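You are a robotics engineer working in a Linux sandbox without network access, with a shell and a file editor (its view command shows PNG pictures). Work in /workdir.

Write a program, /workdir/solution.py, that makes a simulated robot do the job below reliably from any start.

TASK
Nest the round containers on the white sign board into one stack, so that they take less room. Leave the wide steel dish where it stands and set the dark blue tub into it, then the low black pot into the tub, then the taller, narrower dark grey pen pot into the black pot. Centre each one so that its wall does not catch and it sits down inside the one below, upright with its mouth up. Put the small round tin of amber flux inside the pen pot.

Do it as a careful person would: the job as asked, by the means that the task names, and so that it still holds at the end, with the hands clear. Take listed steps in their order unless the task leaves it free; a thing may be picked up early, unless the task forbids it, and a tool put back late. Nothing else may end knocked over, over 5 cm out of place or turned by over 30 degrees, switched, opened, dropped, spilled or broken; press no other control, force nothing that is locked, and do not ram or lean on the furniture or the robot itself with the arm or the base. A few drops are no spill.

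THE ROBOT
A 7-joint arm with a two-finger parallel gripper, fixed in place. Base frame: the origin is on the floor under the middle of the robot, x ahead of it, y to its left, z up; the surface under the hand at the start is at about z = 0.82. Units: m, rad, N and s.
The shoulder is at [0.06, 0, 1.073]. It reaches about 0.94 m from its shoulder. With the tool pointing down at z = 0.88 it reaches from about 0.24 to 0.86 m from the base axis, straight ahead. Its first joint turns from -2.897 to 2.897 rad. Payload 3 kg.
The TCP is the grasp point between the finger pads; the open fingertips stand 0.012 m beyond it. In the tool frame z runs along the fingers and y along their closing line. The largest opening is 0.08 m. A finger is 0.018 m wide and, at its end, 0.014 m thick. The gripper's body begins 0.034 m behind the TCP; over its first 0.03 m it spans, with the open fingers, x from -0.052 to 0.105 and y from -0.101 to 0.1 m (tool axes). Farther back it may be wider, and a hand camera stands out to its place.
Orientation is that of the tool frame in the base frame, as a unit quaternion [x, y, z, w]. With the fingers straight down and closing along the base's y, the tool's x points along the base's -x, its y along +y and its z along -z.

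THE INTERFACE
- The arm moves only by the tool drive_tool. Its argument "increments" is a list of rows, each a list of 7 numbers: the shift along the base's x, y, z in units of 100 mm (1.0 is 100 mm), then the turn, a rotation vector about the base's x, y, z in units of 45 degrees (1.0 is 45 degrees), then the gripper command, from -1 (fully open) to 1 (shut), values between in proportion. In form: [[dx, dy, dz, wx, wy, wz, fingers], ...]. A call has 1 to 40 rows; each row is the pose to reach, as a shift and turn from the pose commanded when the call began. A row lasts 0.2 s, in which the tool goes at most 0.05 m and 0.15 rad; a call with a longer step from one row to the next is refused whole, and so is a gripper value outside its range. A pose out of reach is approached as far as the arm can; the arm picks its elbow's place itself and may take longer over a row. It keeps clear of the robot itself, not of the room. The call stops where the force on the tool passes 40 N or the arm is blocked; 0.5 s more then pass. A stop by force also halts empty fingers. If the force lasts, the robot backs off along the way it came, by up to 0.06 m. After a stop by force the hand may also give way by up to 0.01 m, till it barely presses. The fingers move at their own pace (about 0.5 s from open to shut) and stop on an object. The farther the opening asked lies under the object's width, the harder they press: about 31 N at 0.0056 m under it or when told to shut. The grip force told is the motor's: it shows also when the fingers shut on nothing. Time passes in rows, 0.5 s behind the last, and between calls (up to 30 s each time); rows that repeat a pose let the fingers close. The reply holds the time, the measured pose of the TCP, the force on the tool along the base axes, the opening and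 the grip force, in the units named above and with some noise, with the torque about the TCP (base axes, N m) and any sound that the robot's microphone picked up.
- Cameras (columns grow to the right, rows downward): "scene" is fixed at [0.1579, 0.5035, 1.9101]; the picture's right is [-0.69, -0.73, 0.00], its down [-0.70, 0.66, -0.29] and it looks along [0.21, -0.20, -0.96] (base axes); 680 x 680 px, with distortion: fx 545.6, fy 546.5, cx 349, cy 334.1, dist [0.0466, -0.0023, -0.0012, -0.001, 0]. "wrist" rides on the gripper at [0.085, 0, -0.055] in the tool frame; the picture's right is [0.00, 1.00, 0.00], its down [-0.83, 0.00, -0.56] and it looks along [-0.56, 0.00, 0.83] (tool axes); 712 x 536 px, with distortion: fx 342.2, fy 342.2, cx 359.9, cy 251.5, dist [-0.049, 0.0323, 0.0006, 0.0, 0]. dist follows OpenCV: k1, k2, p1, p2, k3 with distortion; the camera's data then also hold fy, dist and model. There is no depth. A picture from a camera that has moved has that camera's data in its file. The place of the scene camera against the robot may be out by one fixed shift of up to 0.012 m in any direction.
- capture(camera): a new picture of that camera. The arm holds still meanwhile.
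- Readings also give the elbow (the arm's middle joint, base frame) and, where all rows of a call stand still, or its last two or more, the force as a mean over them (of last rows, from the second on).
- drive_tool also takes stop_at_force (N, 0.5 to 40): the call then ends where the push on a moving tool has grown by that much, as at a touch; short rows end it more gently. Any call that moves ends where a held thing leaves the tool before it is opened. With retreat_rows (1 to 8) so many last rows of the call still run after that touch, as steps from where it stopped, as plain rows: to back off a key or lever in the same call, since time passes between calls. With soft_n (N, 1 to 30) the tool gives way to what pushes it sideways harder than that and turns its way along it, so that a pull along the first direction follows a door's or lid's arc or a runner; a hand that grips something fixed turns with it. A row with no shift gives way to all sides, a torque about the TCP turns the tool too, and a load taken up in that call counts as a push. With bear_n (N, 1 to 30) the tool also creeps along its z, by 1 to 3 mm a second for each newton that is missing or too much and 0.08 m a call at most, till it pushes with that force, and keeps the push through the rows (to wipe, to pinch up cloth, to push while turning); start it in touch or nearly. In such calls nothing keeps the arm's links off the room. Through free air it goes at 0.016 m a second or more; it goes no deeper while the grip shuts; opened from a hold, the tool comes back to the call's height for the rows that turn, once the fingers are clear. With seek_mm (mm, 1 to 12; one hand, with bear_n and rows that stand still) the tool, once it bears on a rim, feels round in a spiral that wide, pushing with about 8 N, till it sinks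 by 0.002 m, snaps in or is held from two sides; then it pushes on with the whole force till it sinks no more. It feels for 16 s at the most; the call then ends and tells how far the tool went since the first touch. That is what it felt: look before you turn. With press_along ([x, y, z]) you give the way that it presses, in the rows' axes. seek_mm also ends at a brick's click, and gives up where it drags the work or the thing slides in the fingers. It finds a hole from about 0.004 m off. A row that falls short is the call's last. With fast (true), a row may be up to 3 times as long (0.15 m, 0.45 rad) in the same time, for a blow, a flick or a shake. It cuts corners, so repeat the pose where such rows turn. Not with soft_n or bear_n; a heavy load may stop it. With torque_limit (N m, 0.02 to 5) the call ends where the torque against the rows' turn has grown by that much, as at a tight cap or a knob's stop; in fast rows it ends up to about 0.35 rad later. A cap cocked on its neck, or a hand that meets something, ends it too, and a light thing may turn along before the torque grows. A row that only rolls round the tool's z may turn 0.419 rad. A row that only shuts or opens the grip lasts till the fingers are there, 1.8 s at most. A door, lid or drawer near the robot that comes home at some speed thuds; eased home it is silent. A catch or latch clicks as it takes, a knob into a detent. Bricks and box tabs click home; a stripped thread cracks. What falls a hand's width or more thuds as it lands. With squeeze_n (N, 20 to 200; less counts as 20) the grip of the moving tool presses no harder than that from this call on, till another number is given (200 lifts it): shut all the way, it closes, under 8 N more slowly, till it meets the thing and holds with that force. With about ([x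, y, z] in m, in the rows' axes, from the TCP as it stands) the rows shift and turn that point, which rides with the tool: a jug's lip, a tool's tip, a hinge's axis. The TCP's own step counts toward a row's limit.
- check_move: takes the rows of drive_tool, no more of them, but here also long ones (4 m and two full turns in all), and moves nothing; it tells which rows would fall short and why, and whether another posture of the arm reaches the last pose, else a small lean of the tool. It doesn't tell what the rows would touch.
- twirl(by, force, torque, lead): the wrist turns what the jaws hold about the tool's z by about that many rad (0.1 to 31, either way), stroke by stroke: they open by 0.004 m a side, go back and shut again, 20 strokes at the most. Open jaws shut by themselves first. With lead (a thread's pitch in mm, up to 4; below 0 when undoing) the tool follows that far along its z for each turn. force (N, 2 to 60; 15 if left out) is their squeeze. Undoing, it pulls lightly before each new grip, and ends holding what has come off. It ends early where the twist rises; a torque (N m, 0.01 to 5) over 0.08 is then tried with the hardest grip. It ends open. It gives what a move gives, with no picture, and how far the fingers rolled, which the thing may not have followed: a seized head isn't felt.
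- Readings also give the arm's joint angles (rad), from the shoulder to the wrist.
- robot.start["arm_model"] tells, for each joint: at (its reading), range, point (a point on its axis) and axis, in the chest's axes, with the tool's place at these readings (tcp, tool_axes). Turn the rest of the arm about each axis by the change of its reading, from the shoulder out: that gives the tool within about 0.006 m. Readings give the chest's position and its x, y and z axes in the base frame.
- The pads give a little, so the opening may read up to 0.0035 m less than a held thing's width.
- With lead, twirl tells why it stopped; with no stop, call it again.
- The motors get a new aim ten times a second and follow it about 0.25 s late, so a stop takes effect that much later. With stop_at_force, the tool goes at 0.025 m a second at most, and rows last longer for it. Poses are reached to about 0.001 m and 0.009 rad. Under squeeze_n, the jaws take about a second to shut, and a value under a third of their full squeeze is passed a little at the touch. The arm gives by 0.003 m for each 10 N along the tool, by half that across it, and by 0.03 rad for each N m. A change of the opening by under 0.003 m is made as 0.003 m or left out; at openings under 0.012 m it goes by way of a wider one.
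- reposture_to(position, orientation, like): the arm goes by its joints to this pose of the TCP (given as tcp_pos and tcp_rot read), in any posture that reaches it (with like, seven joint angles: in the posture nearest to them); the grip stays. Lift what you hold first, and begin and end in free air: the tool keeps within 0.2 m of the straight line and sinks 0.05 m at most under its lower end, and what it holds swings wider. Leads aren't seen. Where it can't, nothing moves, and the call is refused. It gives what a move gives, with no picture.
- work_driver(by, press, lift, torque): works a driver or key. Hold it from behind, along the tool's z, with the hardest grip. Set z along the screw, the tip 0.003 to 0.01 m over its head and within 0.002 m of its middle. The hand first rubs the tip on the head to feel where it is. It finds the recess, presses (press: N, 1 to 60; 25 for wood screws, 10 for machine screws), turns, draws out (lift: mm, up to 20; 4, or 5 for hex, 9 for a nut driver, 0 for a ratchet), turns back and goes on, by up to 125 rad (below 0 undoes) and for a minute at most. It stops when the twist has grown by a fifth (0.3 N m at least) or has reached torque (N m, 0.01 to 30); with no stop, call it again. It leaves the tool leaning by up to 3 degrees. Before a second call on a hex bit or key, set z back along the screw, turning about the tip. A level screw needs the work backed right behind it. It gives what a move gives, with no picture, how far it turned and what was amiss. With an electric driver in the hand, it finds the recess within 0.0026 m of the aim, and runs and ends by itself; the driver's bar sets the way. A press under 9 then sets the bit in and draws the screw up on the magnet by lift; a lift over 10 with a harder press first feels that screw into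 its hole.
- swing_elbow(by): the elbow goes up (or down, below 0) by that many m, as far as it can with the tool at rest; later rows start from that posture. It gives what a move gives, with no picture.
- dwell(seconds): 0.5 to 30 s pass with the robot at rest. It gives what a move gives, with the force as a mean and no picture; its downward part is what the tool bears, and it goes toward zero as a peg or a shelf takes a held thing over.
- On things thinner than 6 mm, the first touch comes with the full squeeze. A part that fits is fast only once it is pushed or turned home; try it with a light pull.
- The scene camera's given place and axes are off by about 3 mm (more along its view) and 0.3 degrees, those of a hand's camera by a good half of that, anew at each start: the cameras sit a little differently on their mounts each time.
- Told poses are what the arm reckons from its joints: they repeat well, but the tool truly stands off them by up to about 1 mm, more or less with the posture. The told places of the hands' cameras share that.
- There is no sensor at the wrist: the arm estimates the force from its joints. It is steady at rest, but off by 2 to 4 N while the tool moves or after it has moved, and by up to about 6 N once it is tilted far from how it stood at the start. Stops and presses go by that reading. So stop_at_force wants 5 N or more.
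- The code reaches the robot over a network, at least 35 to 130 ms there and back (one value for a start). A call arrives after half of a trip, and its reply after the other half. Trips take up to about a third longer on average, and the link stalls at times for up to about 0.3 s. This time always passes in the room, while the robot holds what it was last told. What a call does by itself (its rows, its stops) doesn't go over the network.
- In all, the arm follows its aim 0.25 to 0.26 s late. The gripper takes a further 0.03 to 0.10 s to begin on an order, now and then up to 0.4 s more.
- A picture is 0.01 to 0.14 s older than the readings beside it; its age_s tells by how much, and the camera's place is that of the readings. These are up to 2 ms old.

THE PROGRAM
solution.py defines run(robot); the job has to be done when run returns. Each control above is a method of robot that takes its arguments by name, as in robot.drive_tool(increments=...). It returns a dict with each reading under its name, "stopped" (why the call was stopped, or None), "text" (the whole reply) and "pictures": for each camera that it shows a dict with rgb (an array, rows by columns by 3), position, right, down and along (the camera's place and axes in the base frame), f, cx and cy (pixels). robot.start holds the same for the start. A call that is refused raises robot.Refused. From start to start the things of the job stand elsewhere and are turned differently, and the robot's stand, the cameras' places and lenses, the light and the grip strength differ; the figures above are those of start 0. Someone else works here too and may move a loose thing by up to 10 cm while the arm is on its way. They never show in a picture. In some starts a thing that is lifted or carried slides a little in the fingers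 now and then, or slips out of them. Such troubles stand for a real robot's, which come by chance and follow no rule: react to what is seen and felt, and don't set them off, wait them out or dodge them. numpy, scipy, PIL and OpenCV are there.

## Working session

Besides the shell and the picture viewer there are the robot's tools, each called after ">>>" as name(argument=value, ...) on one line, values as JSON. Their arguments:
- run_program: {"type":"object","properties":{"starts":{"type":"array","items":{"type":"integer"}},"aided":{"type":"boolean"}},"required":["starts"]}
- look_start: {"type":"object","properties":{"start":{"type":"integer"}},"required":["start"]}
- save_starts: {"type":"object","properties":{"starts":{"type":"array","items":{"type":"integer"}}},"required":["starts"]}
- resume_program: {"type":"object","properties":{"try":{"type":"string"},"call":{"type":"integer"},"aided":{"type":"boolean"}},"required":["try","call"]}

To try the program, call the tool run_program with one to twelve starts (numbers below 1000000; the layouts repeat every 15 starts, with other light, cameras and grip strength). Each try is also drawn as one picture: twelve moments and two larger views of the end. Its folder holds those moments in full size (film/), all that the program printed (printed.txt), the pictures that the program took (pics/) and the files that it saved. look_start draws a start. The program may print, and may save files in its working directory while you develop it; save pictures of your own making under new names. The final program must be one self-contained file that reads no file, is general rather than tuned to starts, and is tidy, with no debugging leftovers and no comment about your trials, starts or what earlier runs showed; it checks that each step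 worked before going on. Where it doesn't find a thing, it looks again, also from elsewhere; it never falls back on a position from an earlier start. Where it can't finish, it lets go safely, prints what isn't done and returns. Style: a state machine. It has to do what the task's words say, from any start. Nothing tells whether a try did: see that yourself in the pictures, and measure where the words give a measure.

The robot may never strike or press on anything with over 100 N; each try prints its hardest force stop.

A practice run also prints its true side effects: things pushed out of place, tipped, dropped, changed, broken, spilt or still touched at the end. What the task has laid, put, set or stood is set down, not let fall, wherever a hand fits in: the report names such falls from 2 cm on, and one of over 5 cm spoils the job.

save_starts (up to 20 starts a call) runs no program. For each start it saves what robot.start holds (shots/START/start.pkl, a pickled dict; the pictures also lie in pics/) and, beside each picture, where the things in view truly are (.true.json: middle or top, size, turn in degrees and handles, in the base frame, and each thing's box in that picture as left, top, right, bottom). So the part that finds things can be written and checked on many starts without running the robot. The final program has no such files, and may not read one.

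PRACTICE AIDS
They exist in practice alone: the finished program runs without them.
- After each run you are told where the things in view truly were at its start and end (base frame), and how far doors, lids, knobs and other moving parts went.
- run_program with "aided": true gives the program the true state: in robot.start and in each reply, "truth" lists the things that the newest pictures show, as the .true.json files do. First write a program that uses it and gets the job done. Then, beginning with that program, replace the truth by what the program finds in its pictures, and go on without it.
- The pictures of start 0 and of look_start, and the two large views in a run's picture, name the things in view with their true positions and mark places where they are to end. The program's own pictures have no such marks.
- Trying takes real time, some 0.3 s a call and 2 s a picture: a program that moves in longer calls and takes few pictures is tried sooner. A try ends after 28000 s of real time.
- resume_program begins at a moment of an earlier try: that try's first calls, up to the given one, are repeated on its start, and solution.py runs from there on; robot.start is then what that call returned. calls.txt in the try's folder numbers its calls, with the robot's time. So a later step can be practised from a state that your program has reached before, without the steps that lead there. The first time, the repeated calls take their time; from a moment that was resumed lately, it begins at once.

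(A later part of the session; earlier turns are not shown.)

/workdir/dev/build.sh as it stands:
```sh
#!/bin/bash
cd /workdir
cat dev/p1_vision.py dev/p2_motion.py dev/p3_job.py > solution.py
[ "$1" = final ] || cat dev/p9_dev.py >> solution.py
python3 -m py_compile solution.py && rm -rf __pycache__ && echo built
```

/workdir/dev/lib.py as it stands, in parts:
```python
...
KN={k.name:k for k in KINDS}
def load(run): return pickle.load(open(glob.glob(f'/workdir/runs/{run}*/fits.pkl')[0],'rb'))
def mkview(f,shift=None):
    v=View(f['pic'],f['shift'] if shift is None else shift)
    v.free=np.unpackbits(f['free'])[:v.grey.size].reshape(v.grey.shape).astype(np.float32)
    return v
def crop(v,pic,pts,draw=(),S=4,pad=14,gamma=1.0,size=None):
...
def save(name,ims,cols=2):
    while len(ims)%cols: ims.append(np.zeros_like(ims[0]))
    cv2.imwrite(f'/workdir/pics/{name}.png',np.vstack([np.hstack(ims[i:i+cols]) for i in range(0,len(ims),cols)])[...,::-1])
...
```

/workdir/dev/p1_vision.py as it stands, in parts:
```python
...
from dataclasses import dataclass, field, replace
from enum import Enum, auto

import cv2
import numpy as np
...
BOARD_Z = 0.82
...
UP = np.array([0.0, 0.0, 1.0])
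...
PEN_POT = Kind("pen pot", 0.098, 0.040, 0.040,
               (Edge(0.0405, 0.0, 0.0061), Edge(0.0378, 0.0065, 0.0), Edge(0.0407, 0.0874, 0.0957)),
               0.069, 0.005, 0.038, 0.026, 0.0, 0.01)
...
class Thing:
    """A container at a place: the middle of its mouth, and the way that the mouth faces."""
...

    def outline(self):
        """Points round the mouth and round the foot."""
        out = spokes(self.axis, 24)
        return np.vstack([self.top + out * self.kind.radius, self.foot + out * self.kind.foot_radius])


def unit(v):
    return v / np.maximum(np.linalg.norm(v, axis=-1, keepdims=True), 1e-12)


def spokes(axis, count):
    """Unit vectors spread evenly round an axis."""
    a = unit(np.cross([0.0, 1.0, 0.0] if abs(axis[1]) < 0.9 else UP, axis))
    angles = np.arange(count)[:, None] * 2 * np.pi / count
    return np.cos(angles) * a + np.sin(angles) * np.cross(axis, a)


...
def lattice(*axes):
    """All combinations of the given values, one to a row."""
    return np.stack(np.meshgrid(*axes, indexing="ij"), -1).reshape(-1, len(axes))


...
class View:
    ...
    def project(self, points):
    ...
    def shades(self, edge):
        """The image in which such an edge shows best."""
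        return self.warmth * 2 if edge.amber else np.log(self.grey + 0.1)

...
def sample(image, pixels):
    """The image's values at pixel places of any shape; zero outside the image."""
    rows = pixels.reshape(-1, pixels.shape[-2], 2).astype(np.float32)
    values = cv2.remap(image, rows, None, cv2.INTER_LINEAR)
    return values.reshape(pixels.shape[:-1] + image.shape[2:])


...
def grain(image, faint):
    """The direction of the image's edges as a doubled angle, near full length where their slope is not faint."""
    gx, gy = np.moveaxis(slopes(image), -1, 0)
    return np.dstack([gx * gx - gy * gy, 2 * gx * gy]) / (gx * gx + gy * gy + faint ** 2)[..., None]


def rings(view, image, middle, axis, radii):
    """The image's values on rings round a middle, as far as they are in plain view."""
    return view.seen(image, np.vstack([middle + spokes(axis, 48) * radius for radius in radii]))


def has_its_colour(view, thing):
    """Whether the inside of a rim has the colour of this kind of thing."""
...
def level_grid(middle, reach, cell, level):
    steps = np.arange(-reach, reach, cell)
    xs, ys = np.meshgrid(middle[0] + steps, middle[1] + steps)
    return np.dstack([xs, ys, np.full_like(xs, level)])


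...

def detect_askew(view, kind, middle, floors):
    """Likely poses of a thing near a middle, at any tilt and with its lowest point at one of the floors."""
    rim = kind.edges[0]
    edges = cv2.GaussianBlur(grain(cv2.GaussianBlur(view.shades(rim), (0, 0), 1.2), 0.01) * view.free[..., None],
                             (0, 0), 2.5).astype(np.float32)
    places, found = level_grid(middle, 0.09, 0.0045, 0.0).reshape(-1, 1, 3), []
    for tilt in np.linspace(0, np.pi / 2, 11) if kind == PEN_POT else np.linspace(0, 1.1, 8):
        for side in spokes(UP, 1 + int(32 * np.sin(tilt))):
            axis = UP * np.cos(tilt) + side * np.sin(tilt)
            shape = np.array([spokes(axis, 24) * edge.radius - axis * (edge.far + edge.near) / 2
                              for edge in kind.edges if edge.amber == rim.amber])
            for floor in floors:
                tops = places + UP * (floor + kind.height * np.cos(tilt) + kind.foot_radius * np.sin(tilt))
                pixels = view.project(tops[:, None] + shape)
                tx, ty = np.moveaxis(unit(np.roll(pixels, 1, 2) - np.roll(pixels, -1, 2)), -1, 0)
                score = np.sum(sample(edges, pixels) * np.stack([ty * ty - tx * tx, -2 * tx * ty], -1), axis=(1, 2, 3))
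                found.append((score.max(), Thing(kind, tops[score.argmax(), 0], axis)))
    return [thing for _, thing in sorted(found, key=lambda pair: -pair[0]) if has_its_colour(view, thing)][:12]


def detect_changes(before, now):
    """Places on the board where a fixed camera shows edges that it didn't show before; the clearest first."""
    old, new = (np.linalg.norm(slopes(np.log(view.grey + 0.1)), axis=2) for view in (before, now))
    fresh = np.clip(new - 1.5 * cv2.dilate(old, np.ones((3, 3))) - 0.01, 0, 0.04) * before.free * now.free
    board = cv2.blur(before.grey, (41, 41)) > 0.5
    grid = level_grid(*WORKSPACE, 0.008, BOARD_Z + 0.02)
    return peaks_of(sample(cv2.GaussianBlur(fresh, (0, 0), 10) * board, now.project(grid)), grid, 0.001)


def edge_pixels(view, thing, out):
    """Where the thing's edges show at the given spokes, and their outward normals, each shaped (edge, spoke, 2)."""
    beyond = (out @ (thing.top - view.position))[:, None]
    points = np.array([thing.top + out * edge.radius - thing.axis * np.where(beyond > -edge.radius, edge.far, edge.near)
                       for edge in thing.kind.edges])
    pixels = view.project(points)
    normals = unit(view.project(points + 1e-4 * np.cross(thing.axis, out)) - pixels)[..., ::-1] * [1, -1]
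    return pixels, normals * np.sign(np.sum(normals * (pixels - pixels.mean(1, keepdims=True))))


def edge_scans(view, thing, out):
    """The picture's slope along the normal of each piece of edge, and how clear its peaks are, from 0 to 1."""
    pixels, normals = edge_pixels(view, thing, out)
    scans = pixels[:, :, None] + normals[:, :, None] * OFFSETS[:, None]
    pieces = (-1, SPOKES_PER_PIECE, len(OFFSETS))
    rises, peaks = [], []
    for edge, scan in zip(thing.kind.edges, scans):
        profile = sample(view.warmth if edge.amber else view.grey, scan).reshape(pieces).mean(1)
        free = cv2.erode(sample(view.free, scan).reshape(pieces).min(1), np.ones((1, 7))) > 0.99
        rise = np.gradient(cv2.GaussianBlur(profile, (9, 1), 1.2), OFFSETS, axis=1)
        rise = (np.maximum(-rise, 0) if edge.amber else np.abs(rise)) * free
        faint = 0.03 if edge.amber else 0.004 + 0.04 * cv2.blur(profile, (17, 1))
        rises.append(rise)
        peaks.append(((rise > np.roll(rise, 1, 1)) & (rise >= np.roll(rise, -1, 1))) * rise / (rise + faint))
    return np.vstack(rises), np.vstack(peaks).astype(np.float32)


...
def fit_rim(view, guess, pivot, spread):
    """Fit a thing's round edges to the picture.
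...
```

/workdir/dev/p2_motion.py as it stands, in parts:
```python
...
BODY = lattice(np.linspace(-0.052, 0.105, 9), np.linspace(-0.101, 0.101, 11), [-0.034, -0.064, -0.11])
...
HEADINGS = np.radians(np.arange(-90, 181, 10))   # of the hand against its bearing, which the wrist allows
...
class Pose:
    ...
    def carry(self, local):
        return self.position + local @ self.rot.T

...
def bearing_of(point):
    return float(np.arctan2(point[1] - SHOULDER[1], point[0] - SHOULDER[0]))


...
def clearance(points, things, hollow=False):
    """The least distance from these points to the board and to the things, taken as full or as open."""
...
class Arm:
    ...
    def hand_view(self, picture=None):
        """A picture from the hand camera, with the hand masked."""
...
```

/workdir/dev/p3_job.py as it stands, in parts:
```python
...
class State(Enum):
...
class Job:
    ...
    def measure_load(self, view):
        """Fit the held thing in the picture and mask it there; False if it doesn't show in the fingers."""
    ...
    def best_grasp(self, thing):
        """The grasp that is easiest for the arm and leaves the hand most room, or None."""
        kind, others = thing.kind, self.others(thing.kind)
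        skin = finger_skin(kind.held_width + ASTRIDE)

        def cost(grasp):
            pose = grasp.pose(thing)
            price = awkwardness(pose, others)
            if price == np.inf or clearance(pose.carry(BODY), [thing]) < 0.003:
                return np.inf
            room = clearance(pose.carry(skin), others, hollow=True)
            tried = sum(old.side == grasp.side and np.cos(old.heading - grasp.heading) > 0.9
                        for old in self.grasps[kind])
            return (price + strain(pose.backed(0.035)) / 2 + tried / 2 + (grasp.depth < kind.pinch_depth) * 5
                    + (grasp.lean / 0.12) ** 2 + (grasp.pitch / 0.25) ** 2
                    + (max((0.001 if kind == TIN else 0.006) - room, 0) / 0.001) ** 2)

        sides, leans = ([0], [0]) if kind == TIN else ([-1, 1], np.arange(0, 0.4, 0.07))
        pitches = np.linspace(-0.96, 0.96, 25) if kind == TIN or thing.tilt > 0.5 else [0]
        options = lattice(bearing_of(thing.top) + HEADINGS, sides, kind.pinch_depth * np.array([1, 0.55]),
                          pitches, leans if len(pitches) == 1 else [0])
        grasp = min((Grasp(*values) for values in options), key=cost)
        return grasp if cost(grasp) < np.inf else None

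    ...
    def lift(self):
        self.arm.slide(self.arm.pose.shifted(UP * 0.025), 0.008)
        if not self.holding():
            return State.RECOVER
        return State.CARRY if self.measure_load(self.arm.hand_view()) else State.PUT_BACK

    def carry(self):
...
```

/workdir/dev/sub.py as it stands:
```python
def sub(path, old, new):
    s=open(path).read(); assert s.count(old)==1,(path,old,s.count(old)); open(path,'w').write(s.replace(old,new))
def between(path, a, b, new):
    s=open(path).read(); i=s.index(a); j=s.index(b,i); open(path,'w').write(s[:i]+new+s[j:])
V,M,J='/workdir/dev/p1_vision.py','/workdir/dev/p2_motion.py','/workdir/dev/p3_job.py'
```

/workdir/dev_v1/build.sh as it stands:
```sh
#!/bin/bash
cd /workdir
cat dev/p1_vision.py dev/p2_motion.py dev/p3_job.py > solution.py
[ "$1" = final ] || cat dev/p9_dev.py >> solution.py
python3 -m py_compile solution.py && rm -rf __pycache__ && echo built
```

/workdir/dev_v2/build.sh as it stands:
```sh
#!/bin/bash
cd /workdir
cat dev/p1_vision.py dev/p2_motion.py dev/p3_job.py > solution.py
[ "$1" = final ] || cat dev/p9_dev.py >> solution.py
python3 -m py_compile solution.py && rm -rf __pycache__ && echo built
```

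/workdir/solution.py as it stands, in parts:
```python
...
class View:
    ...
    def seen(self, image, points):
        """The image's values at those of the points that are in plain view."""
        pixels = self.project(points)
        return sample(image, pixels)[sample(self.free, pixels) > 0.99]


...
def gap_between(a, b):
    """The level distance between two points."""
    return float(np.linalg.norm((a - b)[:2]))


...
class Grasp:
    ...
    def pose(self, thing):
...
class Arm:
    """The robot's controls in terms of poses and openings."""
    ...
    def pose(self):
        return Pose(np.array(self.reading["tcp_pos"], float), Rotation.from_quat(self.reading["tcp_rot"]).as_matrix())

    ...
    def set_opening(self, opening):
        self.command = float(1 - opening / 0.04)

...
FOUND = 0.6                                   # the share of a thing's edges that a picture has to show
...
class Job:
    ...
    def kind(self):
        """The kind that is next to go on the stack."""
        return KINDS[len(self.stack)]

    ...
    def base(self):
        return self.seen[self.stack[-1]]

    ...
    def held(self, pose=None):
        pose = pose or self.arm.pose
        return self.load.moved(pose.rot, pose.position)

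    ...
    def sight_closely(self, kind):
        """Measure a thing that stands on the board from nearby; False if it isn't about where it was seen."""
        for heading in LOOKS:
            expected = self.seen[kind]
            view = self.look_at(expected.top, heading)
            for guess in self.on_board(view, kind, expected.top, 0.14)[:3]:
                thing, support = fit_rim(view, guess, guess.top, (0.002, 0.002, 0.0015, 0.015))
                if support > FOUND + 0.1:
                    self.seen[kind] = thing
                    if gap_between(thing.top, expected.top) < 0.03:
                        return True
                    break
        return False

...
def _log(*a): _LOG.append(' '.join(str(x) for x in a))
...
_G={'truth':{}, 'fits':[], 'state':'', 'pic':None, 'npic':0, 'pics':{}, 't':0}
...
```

```bash
cd /workdir; python3 dev/t_detect.py; cat > dev/t_colour.py <<'EOF'
exec(open('/workdir/dev/lib.py').read())
import collections
S=collections.defaultdict(list); bad=[]
for d in sorted(sum([glob.glob(f'/workdir/runs/{r}*/fits.pkl') for r in sys.argv[1:]],[])):
    for f in pickle.load(open(d,'rb')):
        if f['state'] not in('sight','inspect','survey') or not f['truth']: continue
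        k=KN[f['kind']]; th=Thing(k,f['res'][0],f['res'][1])
        if np.linalg.norm(th.middle-f['truth']['centre'])>0.005: continue
        v=mkview(f); rim=k.edges[0]
        wall=rings(v,v.warmth,th.top,th.axis,rim.radius*np.array([.75,.82,.89]))
        g,w=(rings(v,im,th.top,th.axis,rim.radius*np.array([.2,.4,.6,.78])) for im in (v.grey,v.warmth))
        if len(g)<10: continue
        S[k.name,f['state']].append([f['res'][2],len(wall),np.median(g),np.percentile(g,80),np.mean(wall<-.1),np.mean(w<-.12),np.median(w)])
        if not has_its_colour(v,th): bad.append((d.split('/')[3],k.name,f['state']))
np.set_printoptions(precision=2,suppress=True,linewidth=200)
print('sup nwall medgrey p80 bluewall bluein medwarm')
for k,a in sorted(S.items()): a=np.array(a); print(k,len(a),'min',a.min(0),'max',a.max(0))
print(bad)
EOF
python3 dev/t_colour.py 017 018 022 023 024
```

```text
steel dish 64 [1. 1. 1. 1.] [0.0081 0.0284] 
  FP [(48, 0.04, False)] 1 
  MISS []
blue tub 57 [1. 1. 1. 1.] [0.0072 0.0184] 
  FP [] 0 
  MISS []
black pot 60 [1. 1. 1. 1.] [0.0074 0.0186] 
  FP [] 0 
  MISS []
pen pot 57 [1. 1. 1. 1.] [0.007  0.0202] 
  FP [] 0 
  MISS []
tin of flux 59 [1. 1. 1. 1.] [0.0078 0.017 ] 
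  FP [] 0 
  MISS []
sup nwall medgrey p80 bluewall bluein medwarm
('black pot', 'inspect') 36 min [  0.69 144.     0.01   0.01   0.     0.    -0.05] max [  0.96 144.     0.03   0.05   0.16   0.05   0.  ]
('black pot', 'sight') 39 min [  0.86 144.     0.01   0.01   0.     0.    -0.07] max [  1.   144.     0.07   0.1    0.14   0.03  -0.  ]
('blue tub', 'inspect') 37 min [  0.89 144.     0.06   0.09   0.93   0.59  -0.29] max [  1.   144.     0.13   0.17   1.     1.    -0.13]
('blue tub', 'sight') 39 min [  0.93 144.     0.04   0.08   0.94   0.62  -0.31] max [  1.   144.     0.12   0.16   1.     1.    -0.15]
('pen pot', 'inspect') 43 min [  0.72 144.     0.06   0.14   0.     0.    -0.06] max [  0.92 144.     0.14   0.64   0.15   0.24   0.  ]
('pen pot', 'sight') 36 min [  0.81 144.     0.43   0.53   0.     0.    -0.03] max [  0.94 144.     0.65   0.78   0.     0.     0.  ]
('steel dish', 'inspect') 40 min [  0.72 144.     0.25   0.29   0.     0.     0.01] max [  0.97 144.     0.6    0.69   0.     0.     0.05]
('tin of flux', 'inspect') 35 min [  0.72 144.     0.29   0.3    0.     0.     0.47] max [  0.86 144.     0.36   0.37   0.     0.     0.67]
('tin of flux', 'sight') 42 min [  0.74 144.     0.3    0.32   0.     0.     0.38] max [  0.96 144.     0.46   0.48   0.     0.     0.66]
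[]
```

```bash
cd /workdir; python3 - <<'EOF'
exec(open('/workdir/dev/sub.py').read())
sub(J,"                if support > FOUND + 0.1:\n                    self.seen[kind] = thing","                if support > FOUND:\n                    self.seen[kind] = thing")
EOF
cat > dev/p8_drop.py <<'EOF'


# ======================= practice-only: drop each thing once in mid-carry =======================
_follow=Arm.follow
_D={'done':set(),'rng':None}
def _dropping(s,poses,**o):
    j=_G['job']
    if _D['rng'] is None: _D['rng']=np.random.default_rng(int(abs(j.first_scene.position[0])*1e5)+DROP_SEED)
    if _G['state']=='carry' and j.load and j.kind not in _D['done'] and j.kind.name in DROP_KINDS and len(poses)>=4 and gap_between(poses[-1].position,s.pose.position)>0.04:
        _D['done'].add(j.kind)
        n=max(1,int(round(len(poses)*_D['rng'].uniform(*DROP_SPAN))))
        _follow(s,poses[:n]); _log('  DROP',j.kind.name,'at',np.round(j.held().foot,3),'base',np.round(j.base.top,3))
        s.set_opening(j.kind.held_width+0.012); _follow(s,[s.pose]*4); s.set_opening(0); _follow(s,[s.pose]*4)
        return False
    return _follow(s,poses,**o)
Arm.follow=_dropping
_run=run
def run(robot):
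    _D['done']=set(); _D['rng']=None; _run(robot)
EOF
cat > dev/drop.sh <<'EOF'
#!/bin/bash
# usage: drop.sh seed lo hi kinds
cd /workdir; dev/build.sh; echo "DROP_SEED=$1; DROP_SPAN=($2,$3); DROP_KINDS='$4'" >> solution.py; cat dev/p8_drop.py >> solution.py
EOF
chmod +x dev/drop.sh
cat > dev/sum.sh <<'EOF'
#!/bin/bash
# usage: sum.sh runprefix
for d in /workdir/runs/$1*; do echo "== $(basename $d): $(grep -E 'STATE|DROP' $d/log.txt | awk '{printf "%s ", ($1=="DROP" ? "*DROP*" : $2)}' | sed 's/reach grip lift carry align lower release inspect/ok/g; s/sight ok/OK/g; s/reach grip lift carry/../g; s/recover inspect/rec/g')"; grep TEXT $d/log.txt | grep -v "thud\|stops so far" | cut -c1-200 | head -3; grep STOP $d/log.txt | grep -v "changed by as much" | sed 's/.*STOP/  STOP/' | head -4; done
EOF
dev/drop.sh 1 0.2 1.0 "blue tub,black pot,pen pot,tin of flux"
```

```text
built
```

>>> run_program(starts=[28,29,30,31,32,33], aided=true)

```text
start 28: the program ran to its end; ended at 577 s after 259 calls; force stops 0; side effects: pen pot tipped; picture: runs/025_start28/film.png
truly, at the start (base frame, m): blue plastic tub middle [0.378, -0.126, 0.844], turned 117.0 degrees; steel parts dish middle [0.329, 0.191, 0.842], turned 121.0 degrees; black scrap pot middle [0.843, -0.012, 0.847], turned 116.0 degrees; pen pot middle [0.498, 0.505, 0.87], turned -85.0 degrees; tin of rosin flux middle [0.822, 0.403, 0.828], turned 8.0 degrees; black smartphone middle [0.643, 0.127, 0.825], turned -134.0 degrees
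truly, at the end (base frame, m): blue plastic tub middle [0.327, 0.192, 0.858], turned -145.0 degrees; steel parts dish middle [0.329, 0.191, 0.842], turned 121.0 degrees; black scrap pot middle [0.327, 0.192, 0.866], turned 123.0 degrees; pen pot middle [0.479, 0.224, 0.86], turned -151.0 degrees; tin of rosin flux middle [0.822, 0.403, 0.828], turned 8.0 degrees; black smartphone middle [0.643, 0.127, 0.825], turned -134.0 degrees; black smartphone side button middle [0.635, 0.082, 0.825], slid to -0.0 (shut 0.0, open 0.001); silver foil pouch middle [0.765, 0.162, 0.825]
truly, parts that move: black smartphone side button slides from 0 (shut) to 1 (open) mm: -0 at the start, -0 to -0 on the way, -0 at the end
Not done: the pen pot wasn't found. Still to be nested: pen pot, tin of flux.

start 29: the program ran to its end; ended at 537 s after 224 calls; force stops 0; side effects: pen pot tipped; picture: runs/025_start29/film.png
truly, at the start (base frame, m): blue plastic tub middle [0.5, 0.09, 0.845], turned -73.0 degrees; steel parts dish middle [0.375, 0.356, 0.841], turned -91.0 degrees; black scrap pot middle [0.674, 0.409, 0.847], turned -21.0 degrees; pen pot middle [0.27, 0.519, 0.87], turned -113.0 degrees; tin of rosin flux middle [0.277, 0.666, 0.828], turned 115.0 degrees; black smartphone middle [0.542, 0.509, 0.825], turned -89.0 degrees
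truly, at the end (base frame, m): blue plastic tub middle [0.373, 0.353, 0.857], turned -49.0 degrees; steel parts dish middle [0.375, 0.356, 0.841], turned -91.0 degrees; black scrap pot middle [0.372, 0.354, 0.865], turned -19.0 degrees; pen pot middle [0.251, 0.618, 0.859], turned -146.0 degrees; tin of rosin flux middle [0.284, 0.675, 0.828], turned 113.0 degrees; black smartphone middle [0.542, 0.509, 0.825], turned -89.0 degrees
truly, parts that move: black smartphone side button slides from 0 (shut) to 1 (open) mm: -0 at the start, -0 to -0 on the way, -0 at the end
Not done: the pen pot wasn't found. Still to be nested: pen pot, tin of flux.

start 30: the program ran to its end; ended at 597 s after 273 calls; force stops 0; side effects: pen pot tipped; picture: runs/025_start30/film.png
truly, at the start (base frame, m): blue plastic tub middle [0.636, 0.212, 0.843], turned -45.0 degrees; steel parts dish middle [0.426, 0.118, 0.842], turned 176.0 degrees; black scrap pot middle [0.728, 0.305, 0.847], turned -46.0 degrees; pen pot middle [0.146, 0.61, 0.869], turned -157.0 degrees; tin of rosin flux middle [0.442, 0.759, 0.828], turned 101.0 degrees; curled blue liner scrap middle [0.689, -0.046, 0.834], its own corners [[0.764, -0.073, 0.837], [0.689, -0.002, 0.829], [0.69, 0.002, 0.827], [0.76, -0.07, 0.837]], 66% lying open; self-adhesive light strip middle [0.759, 0.066, 0.829], its own corners [[0.74, 0.041, 0.821], [0.909, 0.407, 0.823], [0.909, 0.407, 0.829], [0.742, 0.036, 0.821]], 98% lying open; blue backing liner middle [0.76, 0.067, 0.829], its own corners [[0.701, 0.023, 0.826], [0.908, 0.408, 0.823], [0.908, 0.408, 0.829], [0.703, 0.02, 0.822]], 99% lying open
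truly, at the end (base frame, m): blue plastic tub middle [0.424, 0.118, 0.858], turned -22.0 degrees; steel parts dish middle [0.426, 0.118, 0.842], turned 177.0 degrees; black scrap pot middle [0.422, 0.115, 0.866], turned -49.0 degrees; pen pot middle [0.505, 0.341, 0.86], turned 130.0 degrees; tin of rosin flux middle [0.442, 0.759, 0.828], turned 101.0 degrees
truly, parts that move: black smartphone side button slides from 0 (shut) to 1 (open) mm: -0 at the start, -0 to -0 on the way, -0 at the end
Not done: the pen pot wasn't found. Still to be nested: pen pot, tin of flux.

start 31: the program ran to its end; ended at 621 s after 261 calls; force stops 0; side effects: pen pot tipped; picture: runs/025_start31/film.png
truly, at the start (base frame, m): blue plastic tub middle [0.503, 0.056, 0.844], turned -167.0 degrees; steel parts dish middle [0.263, 0.293, 0.841], turned 151.0 degrees; black scrap pot middle [0.713, 0.382, 0.847], turned -154.0 degrees; pen pot middle [0.402, 0.411, 0.869], turned 109.0 degrees; tin of rosin flux middle [0.41, 0.774, 0.828], turned 89.0 degrees
truly, at the end (base frame, m): blue plastic tub middle [0.262, 0.291, 0.857], turned -74.0 degrees; steel parts dish middle [0.263, 0.293, 0.841], turned 152.0 degrees; black scrap pot middle [0.261, 0.291, 0.865], turned -112.0 degrees; pen pot middle [0.259, 0.476, 0.86], turned 45.0 degrees; tin of rosin flux middle [0.41, 0.774, 0.828], turned 89.0 degrees
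truly, parts that move: black smartphone side button slides from 0 (shut) to 1 (open) mm: -0 at the start, -0 to -0 on the way, -0 at the end
Not done: the pen pot wasn't found. Still to be nested: pen pot, tin of flux.

start 32: the program ran to its end; ended at 259 s after 142 calls; force stops 0; side effects: pen pot tipped; picture: runs/025_start32/film.png
truly, at the start (base frame, m): blue plastic tub middle [0.54, 0.106, 0.845], turned 46.0 degrees; steel parts dish middle [0.349, 0.228, 0.842], turned -156.0 degrees; black scrap pot middle [0.735, 0.389, 0.847], turned -34.0 degrees; pen pot middle [0.213, 0.536, 0.87], turned -170.0 degrees; tin of rosin flux middle [0.239, 0.704, 0.828], turned -59.0 degrees
truly, at the end (base frame, m): blue plastic tub middle [0.352, 0.226, 0.859], turned 102.0 degrees; steel parts dish middle [0.35, 0.228, 0.842], turned -156.0 degrees; black scrap pot middle [0.345, 0.223, 0.867], turned 35.0 degrees; pen pot middle [0.409, 0.584, 0.86], turned -173.0 degrees; tin of rosin flux middle [0.239, 0.704, 0.828], turned -59.0 degrees; black smartphone middle [0.542, 0.509, 0.825], turned -89.0 degrees; black smartphone side button middle [0.567, 0.472, 0.825], slid to -0.0 (shut 0.0, open 0.001); silver foil pouch middle [0.603, 0.62, 0.825]
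truly, parts that move: black smartphone side button slides from 0 (shut) to 1 (open) mm: -0 at the start, -0 to -0 on the way, -0 at the end
Not done: the pen pot is out of reach. Still to be nested: pen pot, tin of flux.

start 33: the program ran to its end; ended at 623 s after 267 calls; force stops 0; side effects: pen pot tipped; picture: runs/025_start33/film.png
truly, at the start (base frame, m): blue plastic tub middle [0.53, 0.207, 0.843], turned -121.0 degrees; steel parts dish middle [0.334, 0.337, 0.841], turned -137.0 degrees; black scrap pot middle [0.761, 0.535, 0.847], turned -139.0 degrees; pen pot middle [0.207, 0.566, 0.87], turned -177.0 degrees; tin of rosin flux middle [0.414, 0.762, 0.828], turned -65.0 degrees; curled blue liner scrap middle [0.618, -0.045, 0.834], its own corners [[0.693, -0.073, 0.837], [0.618, -0.002, 0.829], [0.619, 0.002, 0.827], [0.689, -0.07, 0.837]], 66% lying open; self-adhesive light strip middle [0.688, 0.066, 0.829], its own corners [[0.67, 0.041, 0.821], [0.838, 0.408, 0.823], [0.838, 0.408, 0.829], [0.672, 0.036, 0.821]], 98% lying open; blue backing liner middle [0.689, 0.067, 0.829], its own corners [[0.63, 0.023, 0.826], [0.837, 0.408, 0.823], [0.837, 0.408, 0.829], [0.632, 0.02, 0.822]], 99% lying open
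truly, at the end (base frame, m): blue plastic tub middle [0.334, 0.333, 0.857], turned -87.0 degrees; steel parts dish middle [0.334, 0.337, 0.841], turned -137.0 degrees; pen pot middle [0.239, 0.478, 0.859], turned -149.0 degrees; tin of rosin flux middle [0.414, 0.762, 0.828], turned -65.0 degrees; black smartphone middle [0.506, 0.474, 0.825], turned -89.0 degrees; black smartphone side button middle [0.532, 0.437, 0.825], slid to -0.0 (shut 0.0, open 0.001); silver foil pouch middle [0.568, 0.585, 0.825]
truly, parts that move: black smartphone side button slides from 0 (shut) to 1 (open) mm: -0 at the start, -0 to -0 on the way, -0 at the end
Not done: the pen pot wasn't found. Still to be nested: pen pot, tin of flux.
```

```bash
cd /workdir; dev/sum.sh 025 | cut -c1-420; for s in 28 29 30 31 32 33; do grep -E "DROP|TRUE" runs/025_start$s/log.txt | grep -A1 DROP | grep -v "^--" | cut -c1-150; done
```

```text
== 025_start28: survey sight .. *DROP* rec OK sight .. *DROP* rec OK sight .. *DROP* rec sight sight_fallen search sight_fallen search sight_fallen search sight_fallen search sight_fallen search sight_fallen search search sight sight_fallen search give_up park 
== 025_start29: survey sight .. *DROP* rec sight .. *DROP* rec OK sight .. *DROP* rec sight sight_fallen search sight_fallen search sight_fallen search sight_fallen search sight_fallen search search sight sight_fallen search sight_fallen search give_up park 
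== 025_start30: survey sight .. *DROP* rec OK sight .. *DROP* rec OK sight .. *DROP* rec sight sight_fallen reach rec sight sight_fallen search sight_fallen search sight_fallen search sight_fallen search search sight_fallen search sight_fallen search sight_fallen search give_up park 
   TEXT ['out of reach, approached as far as the arm can: row 4 (row 4: joint 5 at its end (1 is at the shoulder); short by 0.004 m and 0.0 rad)']
   TEXT ['out of reach, approached as far as the arm can: row 2 (row 2: joint 5 at its end (1 is at the shoulder); short by 0.011 m and 0.0 rad)']
== 025_start31: survey sight .. *DROP* rec sight sight_fallen ok sight .. *DROP* rec OK sight .. *DROP* rec sight sight_fallen search sight_fallen search sight_fallen search sight_fallen search sight_fallen search search sight sight_fallen search sight_fallen search give_up park 
== 025_start32: survey sight .. *DROP* rec OK sight .. *DROP* rec OK sight .. *DROP* rec sight sight_fallen search sight_fallen reach give_up park 
== 025_start33: survey sight .. *DROP* rec sight .. *DROP* rec ok ok sight .. *DROP* rec sight sight_fallen search sight_fallen reach rec sight sight_fallen search sight_fallen search sight_fallen search sight_fallen search sight_fallen search search sight sight_fallen search give_up park 
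  DROP blue tub at [0.386 0.061 0.924] base [0.328 0.192 0.863]
  TRUE blue tub [0.405, 0.058, 0.843] tilt 0 z [0.82, 0.867]
  DROP black pot at [0.451 0.19  0.927] base [0.325 0.192 0.881]
  TRUE black pot [0.465, 0.229, 0.847] tilt 0 z [0.82, 0.874]
  DROP pen pot at [0.425 0.321 0.885] base [0.326 0.191 0.894]
  TRUE pen pot [0.479, 0.224, 0.86] tilt 90 z [0.808, 0.912]
  DROP blue tub at [0.395 0.335 0.927] base [0.375 0.356 0.862]
  TRUE blue tub [0.374, 0.353, 0.857] tilt 0 z [0.834, 0.881]
  DROP black pot at [0.512 0.395 0.915] base [0.373 0.353 0.88 ]
  TRUE black pot [0.515, 0.349, 0.847] tilt 0 z [0.82, 0.874]
  DROP pen pot at [0.35  0.404 0.924] base [0.372 0.353 0.893]
  TRUE pen pot [0.251, 0.618, 0.859] tilt 91 z [0.802, 0.917] | tin of flux [0.284, 0.675, 0.828] tilt 0 z [0.82, 0.836]
  DROP blue tub at [0.572 0.184 0.926] base [0.425 0.117 0.862]
  TRUE blue tub [0.585, 0.122, 0.843] tilt 0 z [0.82, 0.867]
  DROP black pot at [0.587 0.204 0.887] base [0.422 0.117 0.882]
  TRUE black pot [0.604, 0.167, 0.847] tilt 0 z [0.82, 0.874]
  DROP pen pot at [0.421 0.27  0.9  ] base [0.422 0.114 0.894]
  TRUE pen pot [0.505, 0.341, 0.86] tilt 90 z [0.804, 0.917]
  DROP blue tub at [0.311 0.275 0.926] base [0.263 0.293 0.862]
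  TRUE blue tub [0.315, 0.275, 0.886] tilt 0 z [0.862, 0.909]
  DROP black pot at [0.503 0.382 0.955] base [0.261 0.291 0.88 ]
  TRUE black pot [0.545, 0.342, 0.847] tilt 0 z [0.82, 0.874]
  DROP pen pot at [0.352 0.373 0.924] base [0.262 0.291 0.893]
  TRUE pen pot [0.259, 0.476, 0.86] tilt 90 z [0.803, 0.917]
  DROP blue tub at [0.452 0.186 0.923] base [0.351 0.228 0.862]
  TRUE blue tub [0.486, 0.162, 0.844] tilt 1 z [0.82, 0.869]
  DROP black pot at [0.46  0.285 0.927] base [0.352 0.228 0.882]
  TRUE black pot [0.497, 0.251, 0.847] tilt 0 z [0.82, 0.874]
  DROP pen pot at [0.348 0.291 0.923] base [0.353 0.231 0.892]
  TRUE blue tub [0.352, 0.226, 0.859] tilt 2 z [0.832, 0.885] | black pot [0.345, 0.223, 0.867] tilt 2 z [0.838, 0.896] | pen pot [0.409, 0.584, 0.86]
  DROP blue tub at [0.336 0.337 0.928] base [0.334 0.337 0.862]
  TRUE blue tub [0.335, 0.334, 0.857] tilt 0 z [0.834, 0.881]
  DROP black pot at [0.378 0.371 0.927] base [0.335 0.334 0.881]
  TRUE blue tub [0.336, 0.339, 0.857] tilt 0 z [0.834, 0.881] | black pot [0.333, 0.352, 0.865] tilt 0 z [0.838, 0.892]
  DROP pen pot at [0.312 0.411 0.924] base [0.334 0.333 0.893]
  TRUE blue tub [0.333, 0.333, 0.857] tilt 0 z [0.834, 0.881] | black pot [0.334, 0.333, 0.865] tilt 0 z [0.838, 0.892] | pen pot [0.265, 0.48, 0.86] 
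```

```bash
cd /workdir; cat > dev/t_lying.py <<'EOF'
exec(open('/workdir/dev/lib.py').read())
ims=[];sets=[]
for d in sorted(glob.glob('/workdir/runs/025*/fits.pkl')):
    F=[f for f in pickle.load(open(d,'rb')) if f['state']=='sight_fallen' and f['kind']=='pen pot' and f['truth']]
    pics={}
    for f in F: pics.setdefault(id(f['pic']['rgb']),[]).append(f)
    out=[]
    for fs in pics.values():
        f=fs[0]; c=np.array(f['truth']['centre']); dist=np.linalg.norm((np.array(f['reading']['tcp_pos'])-c)[:2])
        best=max(fs,key=lambda g:g['res'][2]); th=Thing(PEN_POT,*best['res'][:2])
        out.append((dist,f,best))
        if dist<0.1: print(d.split('/')[3],'dist %.3f'%dist,'n',len(fs),'best sup %.2f'%best['res'][2],'err',np.round((th.middle-c)*1000),'tilt',round(np.degrees(th.tilt)), 'turn',f['truth'].get('turn'))
    out.sort(key=lambda o:o[0])
    for dist,f,best in out[:2]:
        v=mkview(f); th=Thing(PEN_POT,*best['res'][:2]); c=np.array(f['truth']['centre'])
        ims.append(crop(v,f['pic'],c+lattice(*[[-.055,.055]]*3),[(edge_pixels(v,th,spokes(th.axis,48))[0],(0,255,0))],size=380))
        sets.append(f)
save('a',ims,4); pickle.dump(sets,open('/workdir/pics/lying.pkl','wb')); print(sets[0]['truth'])
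EOF
python3 dev/t_lying.py
```

```text
025_start28 dist 0.033 n 25 best sup 0.61 err [ 44. -80.  -0.] tilt 90 turn None
025_start28 dist 0.033 n 20 best sup 0.91 err [-0.  0.  0.] tilt 90 turn None
025_start28 dist 0.013 n 22 best sup 0.57 err [-1. -1.  2.] tilt 90 turn None
025_start28 dist 0.013 n 17 best sup 0.82 err [-1.  0.  0.] tilt 90 turn None
025_start29 dist 0.004 n 18 best sup 0.77 err [-1. -0.  3.] tilt 91 turn None
025_start29 dist 0.004 n 21 best sup 0.79 err [-5. 59. 23.] tilt 45 turn None
025_start29 dist 0.052 n 27 best sup 0.76 err [-69. -45.  -4.] tilt 79 turn None
025_start29 dist 0.052 n 27 best sup 0.78 err [-15.  58.  34.] tilt 50 turn None
025_start29 dist 0.005 n 22 best sup 0.79 err [-2. -0.  4.] tilt 90 turn None
025_start29 dist 0.005 n 26 best sup 0.78 err [-4. 57. 24.] tilt 45 turn None
025_start30 dist 0.001 n 16 best sup 0.63 err [  2.  -2. -12.] tilt 89 turn None
025_start30 dist 0.001 n 17 best sup 0.63 err [22. 57. 15.] tilt 47 turn None
025_start30 dist 0.042 n 13 best sup 0.63 err [-10.   8.   4.] tilt 63 turn None
025_start30 dist 0.042 n 14 best sup 0.56 err [18. 74. 17.] tilt 52 turn None
025_start30 dist 0.042 n 15 best sup 0.61 err [-14.   3.   2.] tilt 64 turn None
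025_start30 dist 0.042 n 15 best sup 0.66 err [46. 55. 13.] tilt 53 turn None
025_start31 dist 0.035 n 28 best sup 0.78 err [-1. -1.  2.] tilt 90 turn None
025_start31 dist 0.035 n 29 best sup 0.81 err [-53.  68.  26.] tilt 43 turn None
025_start31 dist 0.036 n 26 best sup 0.79 err [-1. -1.  1.] tilt 90 turn None
025_start31 dist 0.036 n 28 best sup 0.76 err [-53.  68.  26.] tilt 44 turn None
025_start32 dist 0.017 n 15 best sup 0.69 err [-1. -1.  5.] tilt 90 turn None
025_start32 dist 0.017 n 15 best sup 0.65 err [  2.  -2. -17.] tilt 87 turn None
025_start33 dist 0.038 n 18 best sup 0.62 err [-34.  84.   1.] tilt 90 turn None
025_start33 dist 0.038 n 15 best sup 0.65 err [-33.  85.   1.] tilt 90 turn None
025_start33 dist 0.041 n 24 best sup 0.59 err [-46.  78.   1.] tilt 90 turn None
025_start33 dist 0.041 n 18 best sup 0.66 err [ 6. -7.  6.] tilt 95 turn None
{'name': 'pen pot', 'centre': [0.479, 0.224, 0.86], 'size': [0.08, 0.08, 0.098], 'yaw': -151.0, 'tilt': 90, 'foot_top_z': [0.808, 0.912]}
```

View /workdir/pics/a.png

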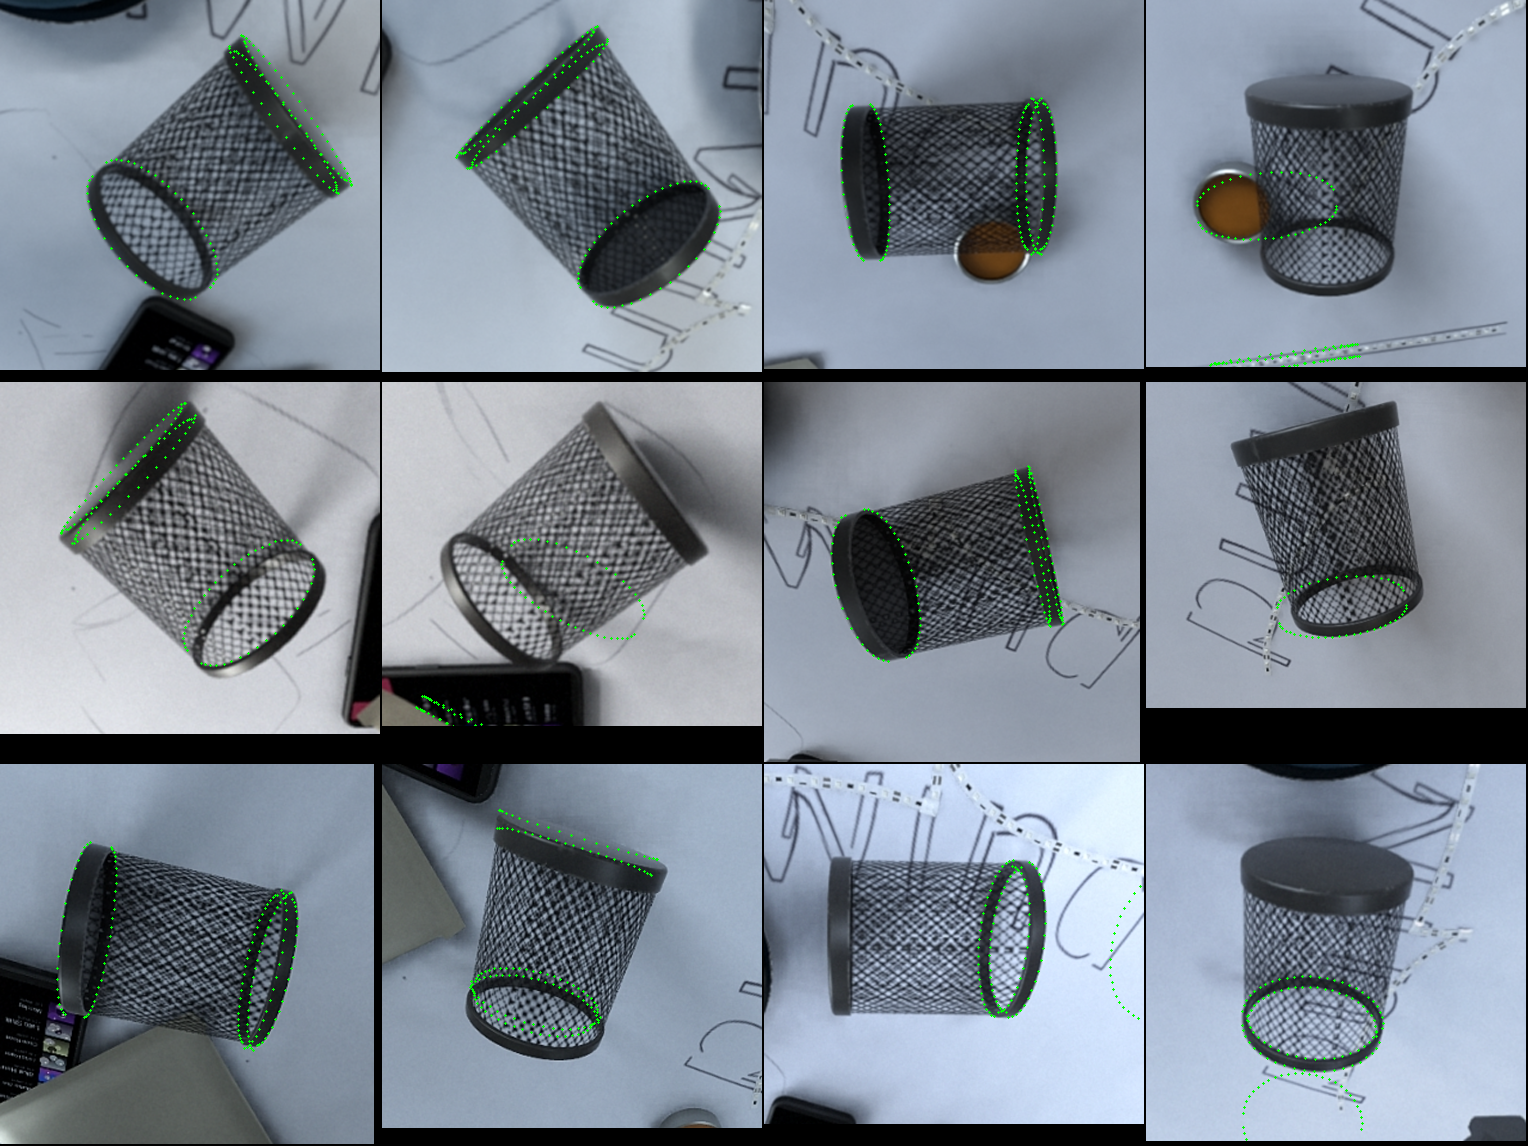

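```bash
cd /workdir; python3 - <<'EOF'
exec(open('/workdir/dev/sub.py').read())
between(V,"def edge_pixels","def edge_scans",'''def edge_pixels(view, thing, out):
    """Where the thing's edges show at the given spokes, and their outward normals, each shaped (edge, spoke, 2)."""
    points = thing.edge_points(view.position, out)
    pixels = view.project(points)
    normals = unit(view.project(points + 1e-4 * np.cross(thing.axis, out)) - pixels)[..., ::-1] * [1, -1]
    return pixels, normals * np.sign(np.sum(normals * (pixels - pixels.mean(1, keepdims=True)), (1, 2), keepdims=True))


''')
sub(V,'''    def outline(self):''','''    def edge_points(self, eye, out):
        """Points on the edges that show from this eye, at the given spokes; shaped (edge, spoke, 3)."""
        points = []
        for edge in self.kind.edges:
            from_below = (self.top - eye) @ self.axis > (edge.far + edge.near) / 2
            is_far = (out @ (self.top - eye) > -edge.radius) != from_below
            points.append(self.top + out * edge.radius - np.outer(np.where(is_far, edge.far, edge.near), self.axis))
        return np.array(points)

    def outline(self):''')
between(V,"def detect_askew","def detect_changes",'''def detect_askew(view, kind, middle, floors):
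    """Likely poses of a thing near a middle, at any tilt and with its lowest point at one of the floors."""
    rim = kind.edges[0]
    edges = grain(cv2.GaussianBlur(view.shades(rim), (0, 0), 1.2), 0.01) * view.free[..., None]
    edges = cv2.GaussianBlur(edges, (0, 0), 2.5).astype(np.float32)
    alike = [edge.amber == rim.amber for edge in kind.edges]
    places, found = level_grid(middle, 0.09, 0.004, 0.0).reshape(-1, 1, 3), []
    tilts = [(tilt, floors, 1 + int(32 * np.sin(tilt))) for tilt in np.arange(0, 0.95, 0.15)]
    for tilt, levels, count in tilts + [(np.pi / 2, [BOARD_Z], 90)] * (kind == PEN_POT):
        for side in spokes(UP, count):
            axis = UP * np.cos(tilt) + side * np.sin(tilt)
            for level in levels:
                tops = places + UP * (level + kind.height * np.cos(tilt) + kind.foot_radius * np.sin(tilt))
                tops += side * kind.height / 2 * np.sin(tilt)
                model = Thing(kind, tops.mean((0, 1)), axis)
                pixels = view.project(tops[:, None] + model.edge_points(view.position, spokes(axis, 24))[alike] - model.top)
                tx, ty = np.moveaxis(unit(np.roll(pixels, 1, 2) - np.roll(pixels, -1, 2)), -1, 0)
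                score = np.sum(sample(edges, pixels) * np.stack([ty * ty - tx * tx, -2 * tx * ty], -1), axis=(1, 2, 3))
                found.append((score.max(), Thing(kind, tops[score.argmax(), 0], axis)))
    things = (thing for _, thing in sorted(found, key=lambda pair: -pair[0]))
    return list(islice((thing for thing in things if has_its_colour(view, thing)), 10))


''')
sub(V,"from enum import Enum, auto\n","from enum import Enum, auto\nfrom itertools import islice\n")
sub(J,"""            if price == np.inf or clearance(pose.carry(BODY), [thing]) < 0.003:
""","""            if price == np.inf or np.min((thing.outline() - pose.position) @ pose.rot[:, 2]) < BODY[0, 2] + 0.003:
""")
sub(J,"(grasp.depth < kind.pinch_depth) * 5","12 * (1 - grasp.depth / kind.pinch_depth)")
between(J,"        options = lattice(bearing_of(thing.top) + HEADINGS","        grasp = min((Grasp",'''        options = lattice(np.radians(np.arange(0, 360, 10)), sides, kind.pinch_depth * np.array([1, 0.78, 0.55]),
                          pitches, leans if len(pitches) == 1 else [0])
''')
sub(J,"""        return State.CARRY if self.measure_load(self.arm.hand_view()) else State.PUT_BACK
""","""        measured = self.measure_load(self.arm.hand_view())
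        return State.CARRY if measured and self.held().tilt < 1.0 else State.PUT_BACK
""")
EOF
cat > dev/t_lying2.py <<'EOF'
exec(open('/workdir/dev/lib.py').read())
ims=[]
for f in pickle.load(open('/workdir/pics/lying.pkl','rb')):
    v=mkview(f); c=np.array(f['truth']['centre']); t0=time.time()
    G=detect_askew(v,PEN_POT,c+[.02,-.02,0],[BOARD_Z]); t1=time.time()
    fits=[fit_rim(v,g,g.middle,(0.003,0.003,0.005,0.06)) for g in G]
    th,s=max(fits,key=lambda p:p[1])
    print('%.1fs %.1fs'%(t1-t0,time.time()-t1),'guess err',[int(1000*np.linalg.norm(g.middle-c)) for g in G],'best %.2f'%s,np.round((th.middle-c)*1000),round(np.degrees(th.tilt)))
    ims.append(crop(v,f['pic'],c+lattice(*[[-.055,.055]]*3),[(edge_pixels(v,th,spokes(th.axis,48))[0],(0,255,0))],size=300))
save('a',ims,4)
EOF
python3 dev/t_lying2.py
```

```text
5.8s 4.3s guess err [2, 2, 2, 2, 2, 6, 2, 6, 8, 66] best 0.85 [-1.  0.  1.] 90
5.5s 4.6s guess err [2, 2, 2, 2, 2, 2, 6, 8, 2, 2] best 0.81 [-1.  0.  0.] 90
5.7s 4.4s guess err [3, 2, 3, 3, 2, 3, 112, 3, 2, 102] best 0.80 [-1. -0.  2.] 91
5.8s 4.4s guess err [2, 3, 3, 3, 2, 3, 2, 6, 2, 6] best 0.80 [ 0. -1.  2.] 91
5.7s 4.1s guess err [2, 2, 2, 2, 2, 6, 15, 6, 104, 18] best 0.76 [-1. -1.  1.] 91
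5.7s 4.4s guess err [2, 2, 2, 2, 58, 59, 54, 56, 61, 51] best 0.78 [-0. -0.  1.] 90
5.7s 3.7s guess err [2, 2, 2, 2, 2, 6, 2, 2, 8, 6] best 0.78 [-1. -1.  2.] 90
4.1s 3.0s guess err [2, 90, 2, 2, 93, 88, 93, 2, 14, 90] best 0.78 [ 0. -2.  2.] 91
3.9s 3.6s guess err [2, 2, 2, 49, 2, 43, 2, 46, 47, 108] best 0.88 [-1. -1.  2.] 90
5.3s 3.8s guess err [2, 2, 2, 2, 2, 2, 6, 2, 11, 6] best 0.78 [ 0. -1.  1.] 90
5.2s 3.8s guess err [2, 2, 130, 107, 106, 106, 107, 130, 2, 2] best 0.86 [-0. -2.  3.] 90
4.9s 3.6s guess err [2, 2, 2, 6, 2, 6, 6, 8, 11, 2] best 0.93 [ 1. -1.  2.] 90
```

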